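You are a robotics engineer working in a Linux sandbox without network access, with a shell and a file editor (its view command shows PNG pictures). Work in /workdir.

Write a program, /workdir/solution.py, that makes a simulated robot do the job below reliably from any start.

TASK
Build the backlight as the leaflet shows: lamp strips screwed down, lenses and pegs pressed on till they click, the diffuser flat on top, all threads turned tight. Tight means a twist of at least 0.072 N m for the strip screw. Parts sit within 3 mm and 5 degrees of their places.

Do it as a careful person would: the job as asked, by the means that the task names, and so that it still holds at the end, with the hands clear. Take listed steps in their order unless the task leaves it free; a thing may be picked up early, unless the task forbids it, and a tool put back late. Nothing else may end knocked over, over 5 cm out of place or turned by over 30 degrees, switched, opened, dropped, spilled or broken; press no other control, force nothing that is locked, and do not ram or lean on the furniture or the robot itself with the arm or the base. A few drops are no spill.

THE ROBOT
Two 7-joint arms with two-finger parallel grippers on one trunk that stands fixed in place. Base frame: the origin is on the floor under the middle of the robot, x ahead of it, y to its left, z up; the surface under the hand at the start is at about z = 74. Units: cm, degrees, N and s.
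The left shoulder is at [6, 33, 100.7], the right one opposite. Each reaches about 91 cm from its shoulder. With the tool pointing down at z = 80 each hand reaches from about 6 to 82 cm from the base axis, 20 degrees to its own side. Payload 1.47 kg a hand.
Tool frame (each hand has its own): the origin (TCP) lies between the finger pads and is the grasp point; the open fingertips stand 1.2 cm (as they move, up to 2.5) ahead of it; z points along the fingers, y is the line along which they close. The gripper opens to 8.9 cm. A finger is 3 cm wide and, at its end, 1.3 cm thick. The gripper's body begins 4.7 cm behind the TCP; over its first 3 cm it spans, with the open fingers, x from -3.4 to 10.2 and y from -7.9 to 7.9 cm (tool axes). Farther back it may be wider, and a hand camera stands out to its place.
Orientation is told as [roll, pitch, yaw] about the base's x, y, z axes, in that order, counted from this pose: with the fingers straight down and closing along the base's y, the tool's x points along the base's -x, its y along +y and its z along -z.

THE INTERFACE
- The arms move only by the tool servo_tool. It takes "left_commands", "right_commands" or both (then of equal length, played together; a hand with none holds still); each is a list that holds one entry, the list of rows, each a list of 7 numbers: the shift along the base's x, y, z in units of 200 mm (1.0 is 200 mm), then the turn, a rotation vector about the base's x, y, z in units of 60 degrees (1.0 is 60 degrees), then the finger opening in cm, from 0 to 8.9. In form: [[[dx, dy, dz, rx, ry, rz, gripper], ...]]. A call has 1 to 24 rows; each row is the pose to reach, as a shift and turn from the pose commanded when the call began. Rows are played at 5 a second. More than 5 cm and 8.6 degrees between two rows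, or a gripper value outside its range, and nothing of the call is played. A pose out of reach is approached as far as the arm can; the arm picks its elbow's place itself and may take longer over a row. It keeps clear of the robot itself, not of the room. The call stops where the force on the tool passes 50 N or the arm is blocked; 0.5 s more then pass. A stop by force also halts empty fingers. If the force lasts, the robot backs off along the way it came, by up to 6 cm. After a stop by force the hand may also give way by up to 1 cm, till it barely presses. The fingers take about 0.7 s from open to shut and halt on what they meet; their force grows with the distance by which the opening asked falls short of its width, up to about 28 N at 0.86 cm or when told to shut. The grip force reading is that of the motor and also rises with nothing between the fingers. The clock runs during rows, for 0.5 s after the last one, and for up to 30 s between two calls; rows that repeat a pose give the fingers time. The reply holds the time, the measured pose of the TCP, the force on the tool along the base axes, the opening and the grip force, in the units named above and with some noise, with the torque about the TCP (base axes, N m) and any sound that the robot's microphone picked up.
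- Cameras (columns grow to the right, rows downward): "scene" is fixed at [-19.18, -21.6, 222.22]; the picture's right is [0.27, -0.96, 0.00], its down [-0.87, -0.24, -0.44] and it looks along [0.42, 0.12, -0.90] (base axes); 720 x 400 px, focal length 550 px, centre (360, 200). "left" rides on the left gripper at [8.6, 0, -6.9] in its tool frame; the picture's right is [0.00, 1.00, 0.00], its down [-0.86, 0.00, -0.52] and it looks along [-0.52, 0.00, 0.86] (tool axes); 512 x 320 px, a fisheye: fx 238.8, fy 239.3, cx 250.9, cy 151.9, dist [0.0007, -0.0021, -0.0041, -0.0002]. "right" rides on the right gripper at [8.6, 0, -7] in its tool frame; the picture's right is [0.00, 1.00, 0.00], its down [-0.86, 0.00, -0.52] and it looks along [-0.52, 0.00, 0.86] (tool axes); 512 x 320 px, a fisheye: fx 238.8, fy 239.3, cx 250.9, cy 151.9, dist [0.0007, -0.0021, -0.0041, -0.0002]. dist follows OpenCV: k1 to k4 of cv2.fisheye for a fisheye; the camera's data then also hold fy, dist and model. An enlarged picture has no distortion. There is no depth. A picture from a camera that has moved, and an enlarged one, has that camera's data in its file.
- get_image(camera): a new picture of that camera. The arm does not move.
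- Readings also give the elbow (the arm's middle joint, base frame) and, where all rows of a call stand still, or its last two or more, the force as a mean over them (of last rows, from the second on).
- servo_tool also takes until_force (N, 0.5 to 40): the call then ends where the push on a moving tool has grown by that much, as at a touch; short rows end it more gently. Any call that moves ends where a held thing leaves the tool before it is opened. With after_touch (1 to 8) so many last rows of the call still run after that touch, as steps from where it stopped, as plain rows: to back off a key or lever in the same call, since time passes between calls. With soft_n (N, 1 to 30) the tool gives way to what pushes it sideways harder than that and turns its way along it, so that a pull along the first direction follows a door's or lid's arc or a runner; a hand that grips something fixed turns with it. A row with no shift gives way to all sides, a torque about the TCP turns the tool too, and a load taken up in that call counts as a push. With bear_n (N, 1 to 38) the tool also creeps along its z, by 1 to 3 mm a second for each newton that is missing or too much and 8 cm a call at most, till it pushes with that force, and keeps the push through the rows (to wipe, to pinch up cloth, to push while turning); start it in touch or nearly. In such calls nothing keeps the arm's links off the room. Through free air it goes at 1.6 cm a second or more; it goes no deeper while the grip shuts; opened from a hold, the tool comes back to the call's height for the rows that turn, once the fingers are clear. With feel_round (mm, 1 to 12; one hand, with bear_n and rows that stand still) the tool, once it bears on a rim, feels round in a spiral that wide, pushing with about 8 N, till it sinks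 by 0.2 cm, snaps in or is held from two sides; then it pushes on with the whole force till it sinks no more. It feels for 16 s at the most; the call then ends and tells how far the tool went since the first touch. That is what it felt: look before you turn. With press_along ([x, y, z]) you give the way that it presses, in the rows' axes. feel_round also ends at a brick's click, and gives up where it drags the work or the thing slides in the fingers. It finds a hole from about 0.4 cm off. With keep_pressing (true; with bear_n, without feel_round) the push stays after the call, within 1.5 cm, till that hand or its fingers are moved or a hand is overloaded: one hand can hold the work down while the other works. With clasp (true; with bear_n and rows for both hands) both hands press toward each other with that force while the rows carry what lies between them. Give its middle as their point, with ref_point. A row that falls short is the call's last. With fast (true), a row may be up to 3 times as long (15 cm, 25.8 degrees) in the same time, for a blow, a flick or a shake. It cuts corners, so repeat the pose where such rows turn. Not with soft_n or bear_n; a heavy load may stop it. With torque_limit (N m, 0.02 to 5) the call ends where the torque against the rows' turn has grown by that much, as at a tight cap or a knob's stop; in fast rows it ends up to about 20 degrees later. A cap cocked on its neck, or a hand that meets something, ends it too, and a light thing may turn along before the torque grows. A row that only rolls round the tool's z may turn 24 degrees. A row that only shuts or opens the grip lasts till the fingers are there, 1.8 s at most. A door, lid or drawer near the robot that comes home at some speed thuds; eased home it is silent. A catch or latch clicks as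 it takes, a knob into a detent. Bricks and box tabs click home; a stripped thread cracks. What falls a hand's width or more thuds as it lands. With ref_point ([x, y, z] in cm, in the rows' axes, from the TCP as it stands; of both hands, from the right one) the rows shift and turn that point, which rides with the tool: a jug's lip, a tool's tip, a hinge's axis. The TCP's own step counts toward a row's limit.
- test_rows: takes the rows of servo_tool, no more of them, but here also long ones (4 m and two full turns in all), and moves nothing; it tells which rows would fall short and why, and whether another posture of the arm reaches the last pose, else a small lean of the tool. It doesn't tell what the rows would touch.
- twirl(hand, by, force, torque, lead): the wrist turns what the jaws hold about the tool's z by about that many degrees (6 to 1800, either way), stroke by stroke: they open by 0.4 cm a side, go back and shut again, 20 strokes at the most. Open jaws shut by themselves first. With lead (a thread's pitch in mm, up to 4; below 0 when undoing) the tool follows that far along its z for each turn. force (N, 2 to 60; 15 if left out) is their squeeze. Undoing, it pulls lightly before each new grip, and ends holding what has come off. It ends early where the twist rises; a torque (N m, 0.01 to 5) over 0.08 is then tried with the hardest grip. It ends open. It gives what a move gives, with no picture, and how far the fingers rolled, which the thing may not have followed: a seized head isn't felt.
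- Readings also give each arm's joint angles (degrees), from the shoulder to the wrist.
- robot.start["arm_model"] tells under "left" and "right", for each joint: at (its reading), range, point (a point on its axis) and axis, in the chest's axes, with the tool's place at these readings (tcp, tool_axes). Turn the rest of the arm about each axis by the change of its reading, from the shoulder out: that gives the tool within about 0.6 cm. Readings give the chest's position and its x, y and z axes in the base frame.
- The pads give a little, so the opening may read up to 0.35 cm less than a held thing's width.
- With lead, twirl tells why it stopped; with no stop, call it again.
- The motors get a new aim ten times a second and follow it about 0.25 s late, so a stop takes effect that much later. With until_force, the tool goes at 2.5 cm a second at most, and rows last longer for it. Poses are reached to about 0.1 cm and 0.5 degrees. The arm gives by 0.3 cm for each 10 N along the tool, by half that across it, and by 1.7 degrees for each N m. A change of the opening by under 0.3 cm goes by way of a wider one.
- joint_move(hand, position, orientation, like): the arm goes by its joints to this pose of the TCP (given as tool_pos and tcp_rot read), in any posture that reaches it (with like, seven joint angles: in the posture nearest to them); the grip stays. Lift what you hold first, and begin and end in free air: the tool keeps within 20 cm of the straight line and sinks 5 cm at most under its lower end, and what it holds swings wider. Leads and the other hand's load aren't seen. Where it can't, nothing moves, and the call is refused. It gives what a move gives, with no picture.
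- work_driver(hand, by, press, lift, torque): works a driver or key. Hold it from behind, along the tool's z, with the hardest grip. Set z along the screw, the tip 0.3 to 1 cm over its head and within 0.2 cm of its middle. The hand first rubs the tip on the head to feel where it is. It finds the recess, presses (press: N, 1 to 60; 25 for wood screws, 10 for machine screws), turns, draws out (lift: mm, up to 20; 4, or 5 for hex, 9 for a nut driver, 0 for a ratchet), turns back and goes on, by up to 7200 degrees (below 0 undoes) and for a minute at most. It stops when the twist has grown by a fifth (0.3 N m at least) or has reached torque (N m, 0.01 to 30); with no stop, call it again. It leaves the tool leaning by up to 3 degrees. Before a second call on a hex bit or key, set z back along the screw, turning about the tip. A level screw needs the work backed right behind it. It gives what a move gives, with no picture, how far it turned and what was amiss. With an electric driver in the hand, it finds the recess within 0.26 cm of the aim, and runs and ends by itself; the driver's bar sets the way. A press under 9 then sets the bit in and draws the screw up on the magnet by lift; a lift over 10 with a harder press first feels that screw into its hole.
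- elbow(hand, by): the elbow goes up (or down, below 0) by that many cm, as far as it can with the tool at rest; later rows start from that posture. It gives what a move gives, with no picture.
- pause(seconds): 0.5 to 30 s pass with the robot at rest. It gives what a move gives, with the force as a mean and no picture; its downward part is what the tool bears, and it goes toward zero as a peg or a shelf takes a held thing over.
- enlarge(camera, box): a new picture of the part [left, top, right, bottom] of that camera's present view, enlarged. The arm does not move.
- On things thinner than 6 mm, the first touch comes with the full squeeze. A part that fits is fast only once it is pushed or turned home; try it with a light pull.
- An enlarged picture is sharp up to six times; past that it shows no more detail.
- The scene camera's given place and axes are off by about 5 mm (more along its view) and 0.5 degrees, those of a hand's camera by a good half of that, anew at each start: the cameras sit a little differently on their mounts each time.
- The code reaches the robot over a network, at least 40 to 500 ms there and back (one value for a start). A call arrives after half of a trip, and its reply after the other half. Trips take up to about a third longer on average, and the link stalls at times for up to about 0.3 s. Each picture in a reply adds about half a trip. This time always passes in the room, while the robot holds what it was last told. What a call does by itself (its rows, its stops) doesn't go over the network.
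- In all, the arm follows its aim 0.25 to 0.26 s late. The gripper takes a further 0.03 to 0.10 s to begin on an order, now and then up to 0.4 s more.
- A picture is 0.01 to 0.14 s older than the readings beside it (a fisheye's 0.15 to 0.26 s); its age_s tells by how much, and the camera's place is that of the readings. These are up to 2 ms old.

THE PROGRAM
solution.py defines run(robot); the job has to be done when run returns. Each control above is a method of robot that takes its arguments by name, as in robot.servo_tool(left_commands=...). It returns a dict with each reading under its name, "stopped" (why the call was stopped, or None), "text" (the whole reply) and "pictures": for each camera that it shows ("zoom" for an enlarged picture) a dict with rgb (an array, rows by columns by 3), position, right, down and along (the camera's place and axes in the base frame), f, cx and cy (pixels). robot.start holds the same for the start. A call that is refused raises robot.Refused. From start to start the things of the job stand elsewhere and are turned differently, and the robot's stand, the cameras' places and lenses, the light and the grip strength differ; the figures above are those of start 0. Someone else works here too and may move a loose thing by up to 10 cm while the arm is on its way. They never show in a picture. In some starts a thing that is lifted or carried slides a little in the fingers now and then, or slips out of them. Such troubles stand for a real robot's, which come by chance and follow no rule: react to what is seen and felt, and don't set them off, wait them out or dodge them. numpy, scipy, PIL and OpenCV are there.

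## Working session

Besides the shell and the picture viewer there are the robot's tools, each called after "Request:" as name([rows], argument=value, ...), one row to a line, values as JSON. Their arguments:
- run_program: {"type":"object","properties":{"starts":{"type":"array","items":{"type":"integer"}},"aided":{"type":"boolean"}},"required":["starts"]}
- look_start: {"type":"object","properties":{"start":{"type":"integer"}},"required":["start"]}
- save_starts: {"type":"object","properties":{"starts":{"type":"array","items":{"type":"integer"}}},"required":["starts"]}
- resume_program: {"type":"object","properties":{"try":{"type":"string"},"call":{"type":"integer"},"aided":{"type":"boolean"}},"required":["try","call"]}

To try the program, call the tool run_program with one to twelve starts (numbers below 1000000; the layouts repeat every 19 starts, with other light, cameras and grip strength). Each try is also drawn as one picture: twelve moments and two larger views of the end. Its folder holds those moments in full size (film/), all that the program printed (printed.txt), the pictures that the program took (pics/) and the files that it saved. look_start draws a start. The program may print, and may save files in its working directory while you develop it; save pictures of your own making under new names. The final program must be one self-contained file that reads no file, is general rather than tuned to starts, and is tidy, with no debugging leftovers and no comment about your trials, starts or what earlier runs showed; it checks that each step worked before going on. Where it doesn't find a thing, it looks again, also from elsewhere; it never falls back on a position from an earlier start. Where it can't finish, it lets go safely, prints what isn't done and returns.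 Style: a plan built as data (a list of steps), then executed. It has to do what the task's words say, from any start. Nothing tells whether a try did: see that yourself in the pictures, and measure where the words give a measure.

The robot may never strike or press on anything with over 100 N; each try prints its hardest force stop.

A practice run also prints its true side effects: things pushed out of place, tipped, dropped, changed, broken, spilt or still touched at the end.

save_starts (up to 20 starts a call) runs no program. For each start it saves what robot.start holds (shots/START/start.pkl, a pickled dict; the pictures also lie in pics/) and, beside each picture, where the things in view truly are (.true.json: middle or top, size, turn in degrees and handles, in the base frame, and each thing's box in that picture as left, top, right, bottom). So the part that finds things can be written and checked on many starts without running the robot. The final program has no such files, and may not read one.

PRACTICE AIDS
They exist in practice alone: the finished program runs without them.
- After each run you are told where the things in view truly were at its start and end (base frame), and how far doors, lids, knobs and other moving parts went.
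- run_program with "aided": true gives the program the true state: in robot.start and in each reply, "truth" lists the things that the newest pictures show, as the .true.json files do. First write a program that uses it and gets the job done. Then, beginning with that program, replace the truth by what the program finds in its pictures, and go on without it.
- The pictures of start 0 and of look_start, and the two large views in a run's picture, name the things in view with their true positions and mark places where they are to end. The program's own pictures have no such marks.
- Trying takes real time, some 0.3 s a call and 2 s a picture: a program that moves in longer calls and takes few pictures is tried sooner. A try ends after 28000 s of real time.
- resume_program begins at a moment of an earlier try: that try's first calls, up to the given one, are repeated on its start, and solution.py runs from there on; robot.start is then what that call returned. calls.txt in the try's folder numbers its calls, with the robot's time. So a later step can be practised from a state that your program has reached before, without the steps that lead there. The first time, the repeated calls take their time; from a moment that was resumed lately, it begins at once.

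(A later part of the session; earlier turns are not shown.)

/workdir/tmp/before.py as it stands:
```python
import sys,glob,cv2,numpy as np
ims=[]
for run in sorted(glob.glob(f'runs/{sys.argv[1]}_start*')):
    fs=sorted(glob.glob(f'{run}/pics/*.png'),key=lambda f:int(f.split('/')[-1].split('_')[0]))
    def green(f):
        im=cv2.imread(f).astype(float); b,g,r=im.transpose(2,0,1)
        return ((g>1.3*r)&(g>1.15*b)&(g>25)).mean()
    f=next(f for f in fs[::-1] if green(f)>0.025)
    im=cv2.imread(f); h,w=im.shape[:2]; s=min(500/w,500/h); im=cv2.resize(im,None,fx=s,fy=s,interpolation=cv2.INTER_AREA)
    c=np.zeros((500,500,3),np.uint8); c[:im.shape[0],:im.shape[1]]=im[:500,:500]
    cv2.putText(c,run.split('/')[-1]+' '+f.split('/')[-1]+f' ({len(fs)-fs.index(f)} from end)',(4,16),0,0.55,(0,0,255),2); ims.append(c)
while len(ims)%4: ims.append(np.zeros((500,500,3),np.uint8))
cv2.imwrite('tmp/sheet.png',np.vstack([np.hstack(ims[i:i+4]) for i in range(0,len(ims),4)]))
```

Request:
run_program(starts=[172,173,175,177,178,179,180,183,184,185,186,189], aided=false)

```text
start 172: the program ran to its end; ended at 1427 s after 829 calls; force stops 0; side effects: none; picture: runs/054_start172/film.png
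truly, at the start (base frame, cm): backlight pan middle [39.3, -5.4, 76.0], turned -92.0 degrees; diffuser plate middle [42.7, -38.1, 77.1], turned -177.0 degrees; lamp strip middle [44.8, 35.7, 76.1], turned 0.0 degrees; lamp strip middle [44.8, 32.3, 76.1], turned 0.0 degrees; lamp lens middle [42.9, 28.9, 74.8], turned 131.0 degrees; lamp lens middle [57.9, 6.5, 74.4], turned 131.0 degrees; lamp lens middle [50.9, 41.0, 74.4], turned -19.0 degrees; lamp lens middle [56.9, 11.2, 74.4], turned -135.0 degrees; lamp lens middle [61.8, 30.5, 74.4], turned -32.0 degrees; lamp lens middle [27.5, 34.0, 74.4], turned -130.0 degrees; lamp lens middle [62.8, 26.0, 74.4], turned -67.0 degrees; lamp lens middle [57.8, 39.6, 74.4], turned 11.0 degrees; support peg middle [46.3, 41.0, 75.4], turned -58.0 degrees; support peg middle [32.0, 39.7, 75.4], turned 138.0 degrees; support peg middle [42.4, 24.2, 75.8], turned 96.0 degrees; support peg middle [36.4, 28.8, 75.8], turned -125.0 degrees
truly, at the end (base frame, cm): backlight pan middle [39.4, -5.2, 76.0], turned -93.0 degrees; diffuser plate middle [39.4, -5.2, 77.3], turned -93.0 degrees; lamp strip middle [43.9, -5.5, 75.4], turned -94.0 degrees; lamp strip middle [35.0, -5.0, 75.4], turned -93.0 degrees; lamp lens middle [43.7, -9.1, 75.6], turned 138.0 degrees; lamp lens middle [34.4, -14.9, 75.6], turned 127.0 degrees; lamp lens middle [44.5, 4.5, 75.6], turned 178.0 degrees; lamp lens middle [43.3, -15.5, 75.6], turned -128.0 degrees; lamp lens middle [35.2, -1.4, 75.6], turned -126.0 degrees; lamp lens middle [44.1, -1.9, 75.6], turned 137.0 degrees; lamp lens middle [34.7, -8.6, 75.6], turned -161.0 degrees; lamp lens middle [35.6, 5.0, 75.6], turned 8.0 degrees; support peg middle [40.2, 7.2, 75.7], turned -61.0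 degrees; support peg middle [39.7, -0.8, 75.7], turned 134.0 degrees; support peg middle [38.7, -17.7, 75.7], turned 106.0 degrees; support peg middle [39.1, -9.7, 75.7], turned -98.0 degrees

start 173: the program ran to its end; ended at 1682 s after 969 calls; force stops 0; side effects: none; picture: runs/054_start173/film.png
truly, at the start (base frame, cm): backlight pan middle [39.0, -15.4, 76.0], turned -95.0 degrees; diffuser plate middle [40.8, -48.0, 77.1], turned -180.0 degrees; lamp strip middle [39.8, 25.7, 76.1], turned 0.0 degrees; lamp strip middle [39.8, 22.3, 76.1], turned 0.0 degrees; strip screw middle [37.6, 12.1, 74.9], turned -92.0 degrees; lamp lens middle [34.6, 29.5, 74.4], turned 29.0 degrees; lamp lens middle [21.9, 2.2, 74.4], turned 93.0 degrees; lamp lens middle [56.7, 10.0, 74.4], turned 69.0 degrees; lamp lens middle [54.8, -6.3, 74.4], turned 103.0 degrees; lamp lens middle [23.2, -1.8, 74.4], turned -164.0 degrees; lamp lens middle [47.5, 31.0, 74.4], turned -47.0 degrees; lamp lens middle [48.0, 19.9, 74.8], turned -157.0 degrees; lamp lens middle [55.4, -19.2, 74.4], turned 132.0 degrees; support peg middle [57.5, 23.9, 75.4], turned -76.0 degrees; support peg middle [22.2, 21.9, 75.4], turned -60.0 degrees; support peg middle [57.8, 1.3, 75.4], turned -151.0 degrees
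truly, at the end (base frame, cm): backlight pan middle [39.2, -15.3, 76.0], turned -96.0 degrees; diffuser plate middle [39.2, -15.2, 77.3], turned -96.0 degrees; lamp strip middle [43.7, -15.8, 75.4], turned -96.0 degrees; lamp strip middle [34.8, -14.9, 75.4], turned -96.0 degrees; strip screw middle [34.8, -14.8, 74.9], turned -122.0 degrees; lamp lens middle [35.8, -4.9, 75.6], turned 23.0 degrees; lamp lens middle [43.4, -19.4, 75.6], turned 167.0 degrees; lamp lens middle [35.1, -11.3, 75.6], turned -27.0 degrees; lamp lens middle [42.7, -25.7, 75.6], turned 158.0 degrees; lamp lens middle [34.4, -18.4, 75.6], turned -109.0 degrees; lamp lens middle [44.8, -5.8, 75.6], turned 140.0 degrees; lamp lens middle [44.1, -12.2, 75.6], turned 177.0 degrees; lamp lens middle [33.7, -24.8, 75.6], turned 66.0 degrees; support peg middle [40.5, -2.9, 75.7], turned 179.0 degrees; support peg middle [39.7, -10.8, 75.7], turned -156.0 degrees; support peg middle [38.8, -19.8, 75.7], turned -68.0 degrees

start 175: the program ran to its end; ended at 2098 s after 1080 calls; force stops 0; side effects: none; picture: runs/054_start175/film.png
truly, at the start (base frame, cm): backlight pan middle [42.3, -6.0, 76.0], turned -90.0 degrees; diffuser plate middle [45.0, -39.0, 77.1], turned -180.0 degrees; lamp strip middle [44.8, 35.7, 76.1], turned 0.0 degrees; lamp strip middle [44.8, 32.3, 76.1], turned 0.0 degrees; lamp lens middle [57.6, 30.3, 74.8], turned 156.0 degrees; lamp lens middle [27.9, 3.4, 74.4], turned 29.0 degrees; lamp lens middle [43.6, 23.0, 74.8], turned 2.0 degrees; lamp lens middle [35.8, 27.7, 74.8], turned 19.0 degrees; lamp lens middle [59.5, 5.4, 74.4], turned -29.0 degrees; lamp lens middle [43.8, 27.1, 74.8], turned 162.0 degrees; lamp lens middle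 [40.3, 23.5, 74.8], turned 90.0 degrees; lamp lens middle [41.2, 40.8, 74.4], turned -108.0 degrees; support peg middle [60.0, 15.4, 76.2], turned -9.0 degrees; support peg middle [62.8, 29.3, 75.4], turned 51.0 degrees; support peg middle [30.4, 16.8, 75.8], turned 127.0 degrees; support peg middle [56.9, 9.4, 75.4], turned 91.0 degrees
truly, at the end (base frame, cm): backlight pan middle [42.9, -6.3, 76.0], turned -92.0 degrees; diffuser plate middle [42.9, -6.2, 77.3], turned -92.0 degrees; lamp strip middle [47.3, -6.5, 75.4], turned -92.0 degrees; lamp strip middle [38.3, -6.2, 75.4], turned -92.0 degrees; lamp lens middle [38.7, 3.8, 75.6], turned 154.0 degrees; lamp lens middle [38.0, -16.2, 75.6], turned 77.0 degrees; lamp lens middle [38.2, -9.8, 75.6], turned 10.0 degrees; lamp lens middle [38.5, -2.6, 75.6], turned 56.0 degrees; lamp lens middle [47.0, -16.5, 75.6], turned -11.0 degrees; lamp lens middle [47.5, -2.9, 75.6], turned -180.0 degrees; lamp lens middle [47.2, -10.1, 75.6], turned 168.0 degrees; lamp lens middle [47.7, 3.5, 75.6], turned 50.0 degrees; support peg middle [42.7, -10.8, 75.7], turned -11.0 degrees; support peg middle [43.0, -1.8, 75.7], turned -174.0 degrees; support peg middle [42.4, -18.8, 75.7], turned -1.0 degrees; yellow screen cloth middle [40.1, -64.9, 75.9]
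start a screw by hand: its thread does not catch

start 177: the program ran to its end; ended at 1381 s after 869 calls; force stops 0; side effects: none; picture: runs/054_start177/film.png
truly, at the start (base frame, cm): backlight pan middle [47.3, -16.0, 76.0], turned -90.0 degrees; diffuser plate middle [47.5, -48.5, 77.1], turned 174.0 degrees; lamp strip middle [49.8, 25.7, 76.1], turned 0.0 degrees; lamp strip middle [49.8, 22.3, 76.1], turned 0.0 degrees; lamp lens middle [68.5, 9.5, 74.4], turned 134.0 degrees; lamp lens middle [49.5, 13.6, 74.8], turned -73.0 degrees; lamp lens middle [61.9, 1.7, 74.4], turned -124.0 degrees; lamp lens middle [66.2, -6.9, 74.4], turned 35.0 degrees; lamp lens middle [42.0, 13.9, 74.8], turned 67.0 degrees; lamp lens middle [40.0, 29.6, 74.4], turned -72.0 degrees; lamp lens middle [32.9, 1.0, 74.4], turned 17.0 degrees; lamp lens middle [35.1, 18.9, 74.8], turned 91.0 degrees; support peg middle [32.2, -3.5, 75.4], turned -112.0 degrees; support peg middle [65.6, -14.1, 75.4], turned 124.0 degrees; support peg middle [66.5, 15.2, 75.4], turned 124.0 degrees; support peg middle [65.7, -27.7, 75.4], turned 0.0 degrees
truly, at the end (base frame, cm): backlight pan middle [47.7, -16.2, 76.0], turned -92.0 degrees; diffuser plate middle [47.7, -16.1, 77.3], turned -92.0 degrees; lamp strip middle [52.2, -16.4, 75.4], turned -92.0 degrees; lamp strip middle [43.2, -16.1, 75.4], turned -92.0 degrees; lamp lens middle [52.1, -20.0, 75.6], turned 42.0 degrees; lamp lens middle [43.4, -12.5, 75.6], turned -5.0 degrees; lamp lens middle [43.1, -19.7, 75.6], turned 141.0 degrees; lamp lens middle [52.4, -12.8, 75.6], turned 76.0 degrees; lamp lens middle [52.6, -6.4, 75.6], turned 96.0 degrees; lamp lens middle [51.8, -26.4, 75.6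], turned 175.0 degrees; lamp lens middle [43.6, -6.1, 75.6], turned -1.0 degrees; support peg middle [47.9, -11.8, 75.7], turned -105.0 degrees; support peg middle [47.6, -20.7, 75.7], turned 63.0 degrees; support peg middle [48.2, -3.8, 75.7], turned 31.0 degrees; support peg middle [47.3, -28.7, 75.7], turned -63.0 degrees; diffuser rest middle [47.5, -48.5, 75.5], turned -96.0 degrees

start 178: the program ran to its end; ended at 1586 s after 804 calls; force stops 0; side effects: none; picture: runs/054_start178/film.png
truly, at the start (base frame, cm): backlight pan middle [42.1, -14.8, 76.0], turned -90.0 degrees; diffuser plate middle [42.3, -48.8, 77.1], turned 169.0 degrees; lamp strip middle [44.8, 25.7, 76.1], turned 0.0 degrees; lamp strip middle [44.8, 22.3, 76.1], turned 0.0 degrees; lamp lens middle [27.1, 24.0, 74.4], turned -79.0 degrees; lamp lens middle [60.1, -1.7, 74.4], turned -90.0 degrees; lamp lens middle [27.3, 8.0, 74.4], turned 72.0 degrees; lamp lens middle [51.2, 30.7, 74.4], turned 159.0 degrees; lamp lens middle [31.1, 10.4, 74.8], turned -92.0 degrees; lamp lens middle [33.5, 29.5, 74.4], turned 32.0 degrees; lamp lens middle [60.6, -21.7, 74.4], turned -64.0 degrees; lamp lens middle [60.9, -7.8, 74.4], turned 42.0 degrees; support peg middle [32.3, 16.6, 75.8], turned 71.0 degrees; support peg middle [27.2, -10.1, 75.4], turned -7.0 degrees; support peg middle [39.6, 17.8, 75.8], turned -112.0 degrees; support peg middle [27.1, -5.4, 75.4], turned 157.0 degrees
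truly, at the end (base frame, cm): backlight pan middle [42.5, -14.6, 76.0], turned -92.0 degrees; diffuser plate middle [42.6, -14.5, 77.3], turned -92.0 degrees; lamp strip middle [47.0, -14.8, 75.4], turned -92.0 degrees; lamp strip middle [38.0, -14.4, 75.4], turned -92.0 degrees; lamp lens middle [47.1, -11.2, 75.6], turned -170.0 degrees; lamp lens middle [37.8, -18.0, 75.6], turned -62.0 degrees; lamp lens middle [46.8, -18.4, 75.6], turned -20.0 degrees; lamp lens middle [47.3, -4.8, 75.6], turned -13.0 degrees; lamp lens middle [38.1, -10.8, 75.6], turned -87.0 degrees; lamp lens middle [38.4, -4.4, 75.6], turned 30.0 degrees; lamp lens middle [37.6, -24.4, 75.6], turned -136.0 degrees; lamp lens middle [46.6, -24.8, 75.6], turned -19.0 degrees; support peg middle [42.7, -10.1, 75.7], turned 68.0 degrees; support peg middle [42.0, -27.1, 75.7], turned -89.0 degrees; support peg middle [43.0, -2.1, 75.7], turned -114.0 degrees; support peg middle [42.3, -19.1, 75.7], turned 85.0 degrees
press a lens on: it did not click

start 179: the program ran to its end; ended at 1533 s after 847 calls; force stops 0; side effects: none; picture: runs/054_start179/film.png
truly, at the start (base frame, cm): backlight pan middle [37.3, -21.0, 76.0], turned -90.0 degrees; diffuser plate middle [39.6, -51.9, 77.1], turned -180.0 degrees; lamp strip middle [39.8, 20.7, 76.1], turned 0.0 degrees; lamp strip middle [39.8, 17.3, 76.1], turned 0.0 degrees; strip screw middle [24.6, 24.4, 74.5], turned -72.0 degrees; lamp lens middle [26.5, 3.2, 74.8], turned -118.0 degrees; lamp lens middle [30.4, 15.3, 74.8], turned 103.0 degrees; lamp lens middle [40.9, 8.8, 74.8], turned 66.0 degrees; lamp lens middle [56.4, -4.6, 74.4], turned -144.0 degrees; lamp lens middle [30.6, 27.3, 74.4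], turned 143.0 degrees; lamp lens middle [57.7, 17.2, 74.4], turned -17.0 degrees; lamp lens middle [53.6, -28.8, 74.4], turned 26.0 degrees; lamp lens middle [51.7, -3.4, 74.4], turned -48.0 degrees; support peg middle [23.0, -5.5, 75.4], turned 63.0 degrees; support peg middle [56.2, -11.4, 75.4], turned -95.0 degrees; support peg middle [43.4, 24.5, 75.4], turned -18.0 degrees
truly, at the end (base frame, cm): backlight pan middle [37.4, -20.7, 76.0], turned -91.0 degrees; diffuser plate middle [37.4, -20.6, 77.3], turned -91.0 degrees; lamp strip middle [41.9, -20.8, 75.4], turned -91.0 degrees; lamp strip middle [32.9, -20.7, 75.4], turned -91.0 degrees; lamp lens middle [41.9, -24.4, 75.6], turned 150.0 degrees; lamp lens middle [42.0, -17.2, 75.6], turned 5.0 degrees; lamp lens middle [32.9, -17.1, 75.6], turned -45.0 degrees; lamp lens middle [41.7, -30.8, 75.6], turned -146.0 degrees; lamp lens middle [42.1, -10.8, 75.6], turned 132.0 degrees; lamp lens middle [33.0, -10.7, 75.6], turned -107.0 degrees; lamp lens middle [32.7, -30.7, 75.6], turned 15.0 degrees; lamp lens middle [32.8, -24.3, 75.6], turned 22.0 degrees; support peg middle [37.3, -25.2, 75.7], turned 122.0 degrees; support peg middle [37.2, -33.2, 75.7], turned -34.0 degrees; support peg middle [37.6, -8.2, 75.8], turned 161.0 degrees; diffuser rest middle [39.6, -51.9, 75.5], turned -90.0 degrees
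press a lens on: the left hand lost what it held

start 180: the program ran to its end; ended at 1618 s after 815 calls; force stops 0; side effects: none; picture: runs/054_start180/film.png
truly, at the start (base frame, cm): backlight pan middle [46.4, -15.3, 76.0], turned -90.0 degrees; diffuser plate middle [46.9, -48.9, 77.1], turned 177.0 degrees; lamp strip middle [49.8, 25.7, 76.1], turned 0.0 degrees; lamp strip middle [49.8, 22.3, 76.1], turned 0.0 degrees; lamp lens middle [37.1, 11.0, 74.8], turned 107.0 degrees; lamp lens middle [62.7, -14.7, 74.4], turned -155.0 degrees; lamp lens middle [48.9, 19.9, 74.8], turned 110.0 degrees; lamp lens middle [39.9, 30.1, 74.4], turned 3.0 degrees; lamp lens middle [32.4, 0.0, 74.4], turned -23.0 degrees; lamp lens middle [32.2, 13.0, 74.4], turned -35.0 degrees; lamp lens middle [37.4, 20.1, 74.8], turned -18.0 degrees; lamp lens middle [50.1, 29.6, 74.4], turned 140.0 degrees; support peg middle [63.0, 6.9, 75.8], turned -18.0 degrees; support peg middle [58.4, 29.5, 75.4], turned 34.0 degrees; support peg middle [61.1, -8.6, 75.4], turned 102.0 degrees; lamp parts tray middle [49.8, 16.5, 74.8], turned -90.0 degrees
truly, at the end (base frame, cm): backlight pan middle [46.6, -15.1, 76.0], turned -92.0 degrees; diffuser plate middle [46.6, -15.0, 77.3], turned -92.0 degrees; lamp strip middle [51.1, -15.2, 75.4], turned -92.0 degrees; lamp strip middle [42.1, -15.0, 75.4], turned -92.0 degrees; lamp lens middle [42.0, -18.6, 75.6], turned 104.0 degrees; lamp lens middle [41.8, -25.0, 75.6], turned -146.0 degrees; lamp lens middle [42.2, -11.4, 75.6], turned 108.0 degrees; lamp lens middle [51.5, -5.3, 75.6], turned -178.0 degrees; lamp lens middle [50.8, -25.2, 75.6], turned -25.0 degrees; lamp lens middle [51.0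, -18.8, 75.6], turned -127.0 degrees; lamp lens middle [51.3, -11.7, 75.6], turned 0.0 degrees; lamp lens middle [42.5, -5.0, 75.6], turned 138.0 degrees; support peg middle [46.8, -10.6, 75.7], turned -70.0 degrees; support peg middle [47.0, -2.6, 75.7], turned -148.0 degrees; support peg middle [46.2, -27.6, 75.7], turned -151.0 degrees; diffuser rest middle [46.9, -48.9, 75.5], turned -93.0 degrees

start 183: the program ran to its end; ended at 1503 s after 932 calls; force stops 0; side effects: none; picture: runs/054_start183/film.png
truly, at the start (base frame, cm): backlight pan middle [38.2, -15.7, 76.0], turned -87.0 degrees; diffuser plate middle [38.0, -47.1, 77.1], turned -180.0 degrees; lamp strip middle [39.8, 25.7, 76.1], turned 0.0 degrees; lamp strip middle [39.8, 22.3, 76.1], turned 0.0 degrees; strip screw middle [34.6, 12.1, 74.9], turned 6.0 degrees; lamp lens middle [33.7, 17.8, 74.8], turned -80.0 degrees; lamp lens middle [33.7, 30.0, 74.4], turned -111.0 degrees; lamp lens middle [28.6, 29.5, 74.4], turned -86.0 degrees; lamp lens middle [60.2, 12.2, 75.2], turned 180.0 degrees; lamp lens middle [27.3, 13.5, 74.8], turned 90.0 degrees; lamp lens middle [46.9, 30.7, 74.4], turned 59.0 degrees; lamp lens middle [56.6, -3.0, 74.4], turned 25.0 degrees; lamp lens middle [22.1, 14.1, 74.4], turned 11.0 degrees; support peg middle [30.3, 16.5, 75.8], turned 146.0 degrees; support peg middle [52.6, -16.4, 75.4], turned -80.0 degrees; support peg middle [60.4, 20.1, 75.8], turned -140.0 degrees
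truly, at the end (base frame, cm): backlight pan middle [37.8, -15.8, 76.0], turned -88.0 degrees; diffuser plate middle [37.9, -15.7, 77.3], turned -88.0 degrees; lamp strip middle [42.3, -15.6, 75.4], turned -88.0 degrees; lamp strip middle [33.3, -15.9, 75.4], turned -88.0 degrees; strip screw middle [33.3, -15.9, 74.9], turned -40.0 degrees; lamp lens middle [33.2, -12.3, 75.6], turned 1.0 degrees; lamp lens middle [33.1, -5.9, 75.6], turned -109.0 degrees; lamp lens middle [42.2, -12.0, 75.6], turned -84.0 degrees; lamp lens middle [42.6, -25.6, 75.6], turned 90.0 degrees; lamp lens middle [33.4, -19.5, 75.6], turned 91.0 degrees; lamp lens middle [42.1, -5.6, 75.6], turned -110.0 degrees; lamp lens middle [33.6, -25.9, 75.6], turned 96.0 degrees; lamp lens middle [42.4, -19.2, 75.6], turned -77.0 degrees; support peg middle [37.7, -11.3, 75.7], turned -153.0 degrees; support peg middle [38.1, -28.3, 75.7], turned 51.0 degrees; support peg middle [37.5, -3.3, 75.7], turned 132.0 degrees

start 184: the program ran to its end; ended at 1276 s after 758 calls; force stops 0; side effects: none; picture: runs/054_start184/film.png
truly, at the start (base frame, cm): backlight pan middle [42.3, -21.0, 76.0], turned -90.0 degrees; diffuser plate middle [44.3, -52.9, 77.1], turned 177.0 degrees; lamp strip middle [44.8, 20.7, 76.1], turned 0.0 degrees; lamp strip middle [44.8, 17.3, 76.1], turned 0.0 degrees; strip screw middle [38.0, 26.3, 74.5], turned 100.0 degrees; lamp lens middle [32.5, 7.8, 74.8], turned -40.0 degrees; lamp lens middle [31.3, 2.3, 74.8], turned 123.0 degrees; lamp lens middle [49.7, 25.7, 74.4], turned -73.0 degrees; lamp lens middle [43.8, 8.4, 74.8], turned -105.0 degrees; lamp lens middle [27.4, -0.6, 74.4], turned -168.0 degrees; lamp lens middle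 [30.7, 13.1, 74.8], turned -154.0 degrees; lamp lens middle [63.6, -4.8, 74.4], turned 158.0 degrees; lamp lens middle [59.8, -21.4, 74.4], turned 103.0 degrees; support peg middle [27.0, 3.9, 75.4], turned 88.0 degrees; support peg middle [43.3, 24.6, 75.4], turned 24.0 degrees; support peg middle [27.3, -17.9, 75.4], turned -24.0 degrees
truly, at the end (base frame, cm): backlight pan middle [42.7, -20.9, 76.0], turned -90.0 degrees; diffuser plate middle [42.7, -20.8, 77.3], turned -90.0 degrees; lamp strip middle [47.1, -20.9, 75.4], turned -90.0 degrees; lamp strip middle [38.2, -20.9, 75.4], turned -90.0 degrees; lamp lens middle [38.2, -17.3, 75.6], turned 20.0 degrees; lamp lens middle [47.1, -24.5, 75.6], turned 123.0 degrees; lamp lens middle [47.2, -10.9, 75.6], turned 117.0 degrees; lamp lens middle [47.2, -17.3, 75.6], turned -106.0 degrees; lamp lens middle [38.1, -24.5, 75.6], turned 72.0 degrees; lamp lens middle [38.2, -10.9, 75.6], turned -64.0 degrees; lamp lens middle [47.1, -30.9, 75.6], turned -112.0 degrees; lamp lens middle [38.1, -30.9, 75.6], turned 43.0 degrees; support peg middle [42.7, -16.4, 75.7], turned 177.0 degrees; support peg middle [42.7, -8.4, 75.7], turned -155.0 degrees; support peg middle [42.6, -33.4, 75.7], turned 86.0 degrees; support peg middle [42.7, -25.4, 75.7], turned -113.0 degrees

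start 185: the program ran to its end; ended at 1734 s after 936 calls; force stops 0; side effects: none; picture: runs/054_start185/film.png
truly, at the start (base frame, cm): backlight pan middle [40.2, -22.0, 76.0], turned -86.0 degrees; diffuser plate middle [45.8, -53.0, 77.1], turned -180.0 degrees; lamp strip middle [44.8, 20.7, 76.1], turned 0.0 degrees; lamp strip middle [44.8, 17.3, 76.1], turned 0.0 degrees; lamp lens middle [45.6, 25.3, 74.4], turned -122.0 degrees; lamp lens middle [37.3, 24.6, 74.4], turned -166.0 degrees; lamp lens middle [44.9, 14.3, 74.8], turned -25.0 degrees; lamp lens middle [56.5, -3.5, 74.4], turned 122.0 degrees; lamp lens middle [32.9, 13.7, 74.8], turned -133.0 degrees; lamp lens middle [58.8, 23.7, 74.4], turned -101.0 degrees; lamp lens middle [46.3, 8.4, 74.8], turned 8.0 degrees; lamp lens middle [32.3, 1.4, 74.8], turned -101.0 degrees; support peg middle [62.4, 13.2, 74.6], turned 89.0 degrees; support peg middle [55.9, -23.9, 75.4], turned 0.0 degrees; support peg middle [59.8, -19.3, 75.4], turned 170.0 degrees; support peg middle [40.6, 11.9, 75.8], turned -25.0 degrees
truly, at the end (base frame, cm): backlight pan middle [39.8, -21.8, 76.0], turned -86.0 degrees; diffuser plate middle [39.8, -21.7, 77.3], turned -86.0 degrees; lamp strip middle [35.3, -22.1, 75.4], turned -86.0 degrees; lamp strip middle [44.3, -21.5, 75.4], turned -86.0 degrees; lamp lens middle [43.6, -11.5, 75.6], turned 62.0 degrees; lamp lens middle [34.6, -12.1, 75.6], turned -162.0 degrees; lamp lens middle [35.1, -18.5, 75.6], turned -81.0 degrees; lamp lens middle [36.0, -32.1, 75.6], turned 66.0 degrees; lamp lens middle [44.5, -25.1, 75.6], turned -119.0 degrees; lamp lens middle [44.0, -17.9, 75.6], turned -97.0 degrees; lamp lens middle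 [35.6, -25.7, 75.6], turned 173.0 degrees; lamp lens middle [45.0, -31.4, 75.6], turned 73.0 degrees; support peg middle [40.2, -26.3, 75.7], turned -6.0 degrees; support peg middle [39.5, -17.3, 75.7], turned 123.0 degrees; support peg middle [39.0, -9.3, 75.7], turned 89.0 degrees; diffuser rest middle [45.8, -53.0, 75.5], turned -90.0 degrees
lay a lamp strip on its pins: it was moved while the hand came
press a lens on: it did not click

start 186: the program ran to its end; ended at 1571 s after 893 calls; force stops 0; side effects: none; picture: runs/054_start186/film.png
truly, at the start (base frame, cm): backlight pan middle [41.2, -6.5, 76.0], turned -91.0 degrees; diffuser plate middle [45.0, -37.7, 77.1], turned 179.0 degrees; lamp strip middle [44.8, 35.7, 76.1], turned 0.0 degrees; lamp strip middle [44.8, 32.3, 76.1], turned 0.0 degrees; strip screw middle [57.9, 14.3, 74.5], turned -166.0 degrees; lamp lens middle [44.5, 27.7, 74.8], turned -35.0 degrees; lamp lens middle [59.0, 5.1, 74.4], turned -31.0 degrees; lamp lens middle [61.3, -1.4, 74.4], turned -128.0 degrees; lamp lens middle [27.3, 29.9, 74.4], turned -37.0 degrees; lamp lens middle [57.5, 11.1, 74.4], turned 12.0 degrees; lamp lens middle [27.4, 19.7, 74.4], turned 84.0 degrees; lamp lens middle [47.2, 40.8, 74.4], turned -105.0 degrees; lamp lens middle [56.6, -0.1, 74.4], turned 127.0 degrees; support peg middle [62.1, 10.3, 75.4], turned -82.0 degrees; support peg middle [59.9, 22.1, 75.8], turned -117.0 degrees; support peg middle [27.3, 16.3, 75.4], turned -126.0 degrees
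truly, at the end (base frame, cm): backlight pan middle [41.2, -6.2, 76.0], turned -92.0 degrees; diffuser plate middle [41.2, -6.1, 77.3], turned -92.0 degrees; lamp strip middle [45.7, -6.4, 75.4], turned -92.0 degrees; lamp strip middle [36.7, -6.1, 75.4], turned -92.0 degrees; lamp lens middle [45.8, -2.8, 75.6], turned -137.0 degrees; lamp lens middle [36.6, -9.7, 75.6], turned -33.0 degrees; lamp lens middle [36.4, -16.1, 75.6], turned -49.0 degrees; lamp lens middle [37.0, 3.9, 75.6], turned -128.0 degrees; lamp lens middle [45.6, -10.0, 75.6], turned -120.0 degrees; lamp lens middle [36.8, -2.5, 75.6], turned -11.0 degrees; lamp lens middle [46.0, 3.6, 75.6], turned 73.0 degrees; lamp lens middle [45.4, -16.4, 75.6], turned 125.0 degrees; support peg middle [40.8, -18.7, 75.7], turned -172.0 degrees; support peg middle [41.3, -1.8, 75.7], turned 161.0 degrees; support peg middle [41.1, -10.7, 75.7], turned 144.0 degrees; support peg middle [41.6, 6.3, 75.7], turned 157.0 degrees
lay a lamp strip on its pins: the left hand lost what it held

start 189: the program ran to its end; ended at 1874 s after 879 calls; force stops 0; side effects: none; picture: runs/054_start189/film.png
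truly, at the start (base frame, cm): backlight pan middle [42.3, -6.0, 76.0], turned -90.0 degrees; diffuser plate middle [44.1, -38.9, 77.1], turned 174.0 degrees; lamp strip middle [44.8, 35.7, 76.1], turned 0.0 degrees; lamp strip middle [44.8, 32.3, 76.1], turned 0.0 degrees; lamp lens middle [59.0, 8.9, 74.4], turned -143.0 degrees; lamp lens middle [27.7, 20.7, 74.4], turned 173.0 degrees; lamp lens middle [56.9, 3.5, 74.4], turned -151.0 degrees; lamp lens middle [31.1, 22.4, 74.8], turned -89.0 degrees; lamp lens middle [28.2, 8.1, 74.4], turned -73.0 degrees; lamp lens middle [33.7, 39.5, 74.4], turned 142.0 degrees; lamp lens middle [60.2, 13.1, 74.4], turned -8.0 degrees; lamp lens middle [28.4, 1.8, 74.4], turned -84.0 degrees; support peg middle [62.0, 22.8, 75.4], turned -149.0 degrees; support peg middle [58.3, -4.3, 75.4], turned 9.0 degrees; support peg middle [63.2, 16.4, 75.4], turned 96.0 degrees; support peg middle [62.3, 34.6, 75.4], turned -171.0 degrees
truly, at the end (base frame, cm): backlight pan middle [41.7, -6.5, 76.0], turned -95.0 degrees; diffuser plate middle [41.7, -6.4, 77.3], turned -95.0 degrees; lamp strip middle [46.2, -6.8, 75.4], turned -95.0 degrees; lamp strip middle [37.2, -6.1, 75.4], turned -95.0 degrees; lamp lens middle [45.9, -10.4, 75.6], turned -158.0 degrees; lamp lens middle [46.5, -3.2, 75.6], turned 78.0 degrees; lamp lens middle [45.4, -16.8, 75.6], turned -75.0 degrees; lamp lens middle [38.0, 3.8, 75.6], turned -13.0 degrees; lamp lens middle [36.9, -9.7, 75.6], turned 2.0 degrees; lamp lens middle [47.0, 3.2, 75.6], turned -42.0 degrees; lamp lens middle [37.5, -2.5, 75.6], turned 167.0 degrees; lamp lens middle [36.4, -16.1, 75.6], turned 1.0 degrees; support peg middle [40.7, -18.9, 75.7], turned -15.0 degrees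; yellow screen cloth middle [40.1, -64.9, 75.9]; diffuser rest middle [44.1, -38.9, 75.5], turned -96.0 degrees; lamp parts tray middle [44.8, 26.5, 74.8], turned -90.0 degrees
```

```bash
cd /workdir; python3 tmp/before.py 054; cmp solution.py runs/054_start172/solution.py && echo same-file; grep -l "Not done" runs/054_*/printed.txt; python3 - <<'E'
import glob,cv2,numpy as np
ims=[]
for run in sorted(glob.glob('runs/054_start*')):
    f=sorted(glob.glob(f'{run}/pics/*.png'),key=lambda f:int(f.split('/')[-1].split('_')[0]))[-1]
    im=cv2.resize(cv2.imread(f),(400,400),interpolation=cv2.INTER_AREA); cv2.putText(im,run[-8:],(4,18),0,0.6,(0,0,255),2); ims.append(im)
cv2.imwrite('tmp/ends.png',np.vstack([np.hstack(ims[i:i+4]) for i in range(0,12,4)]))
E
```

```text
same-file
```

View /workdir/tmp/sheet.png

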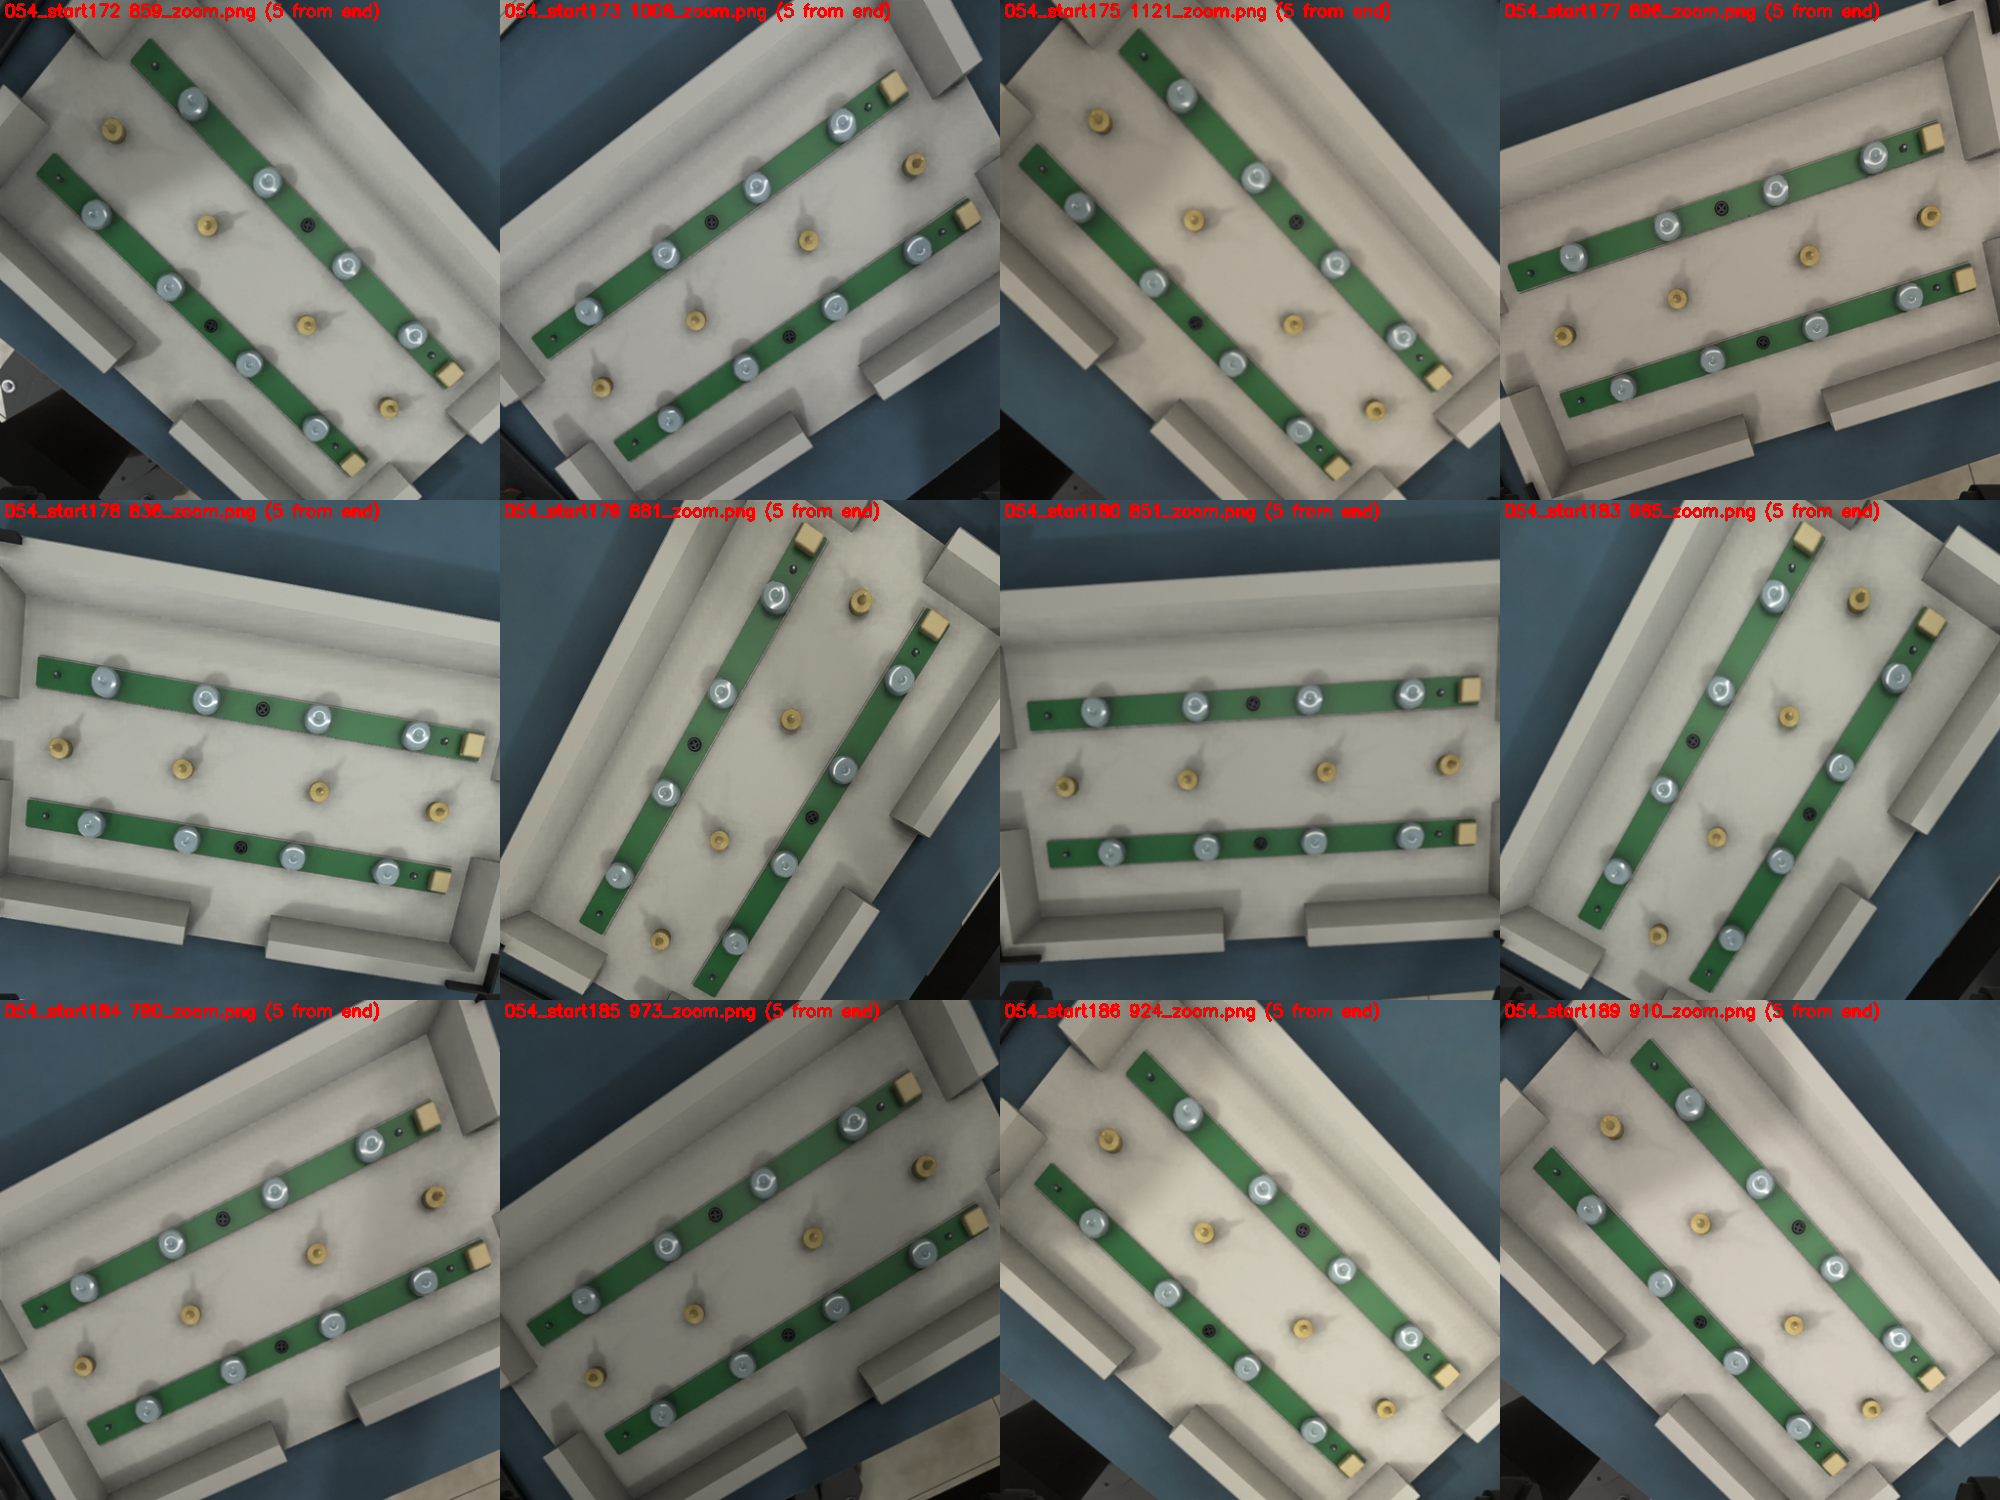

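View /workdir/tmp/ends.png

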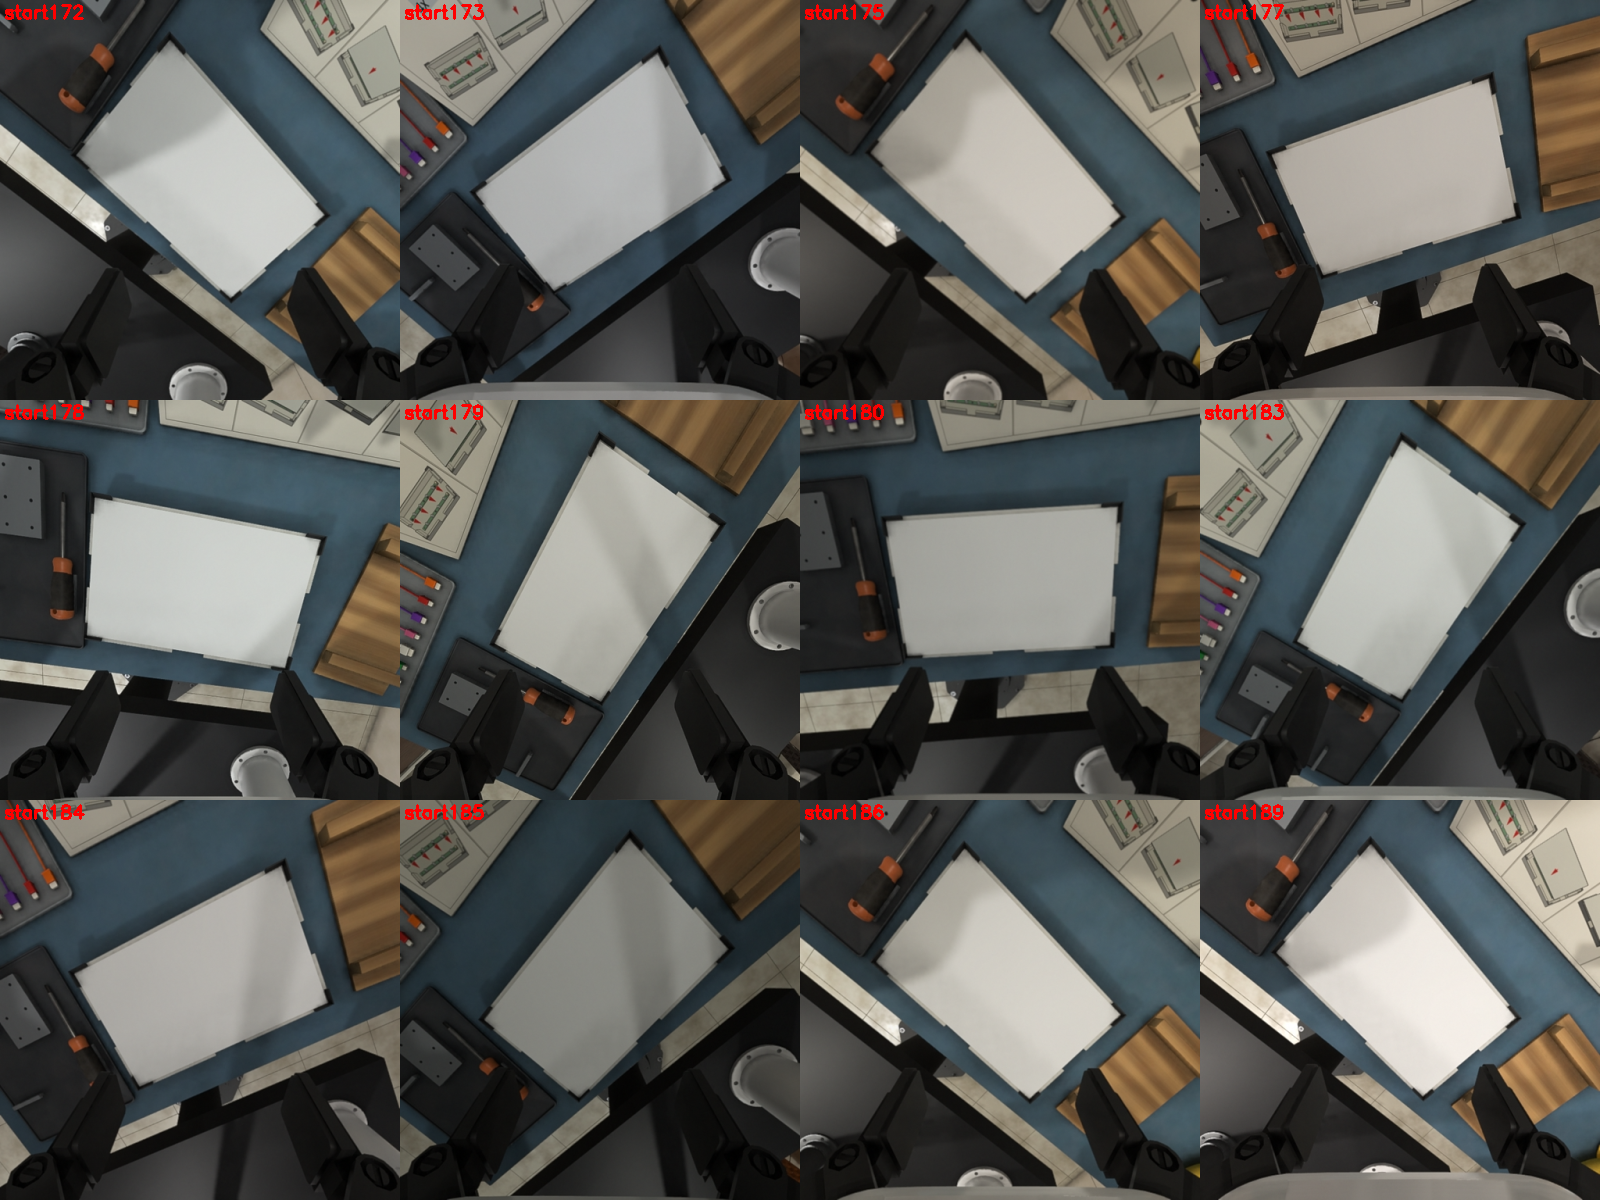

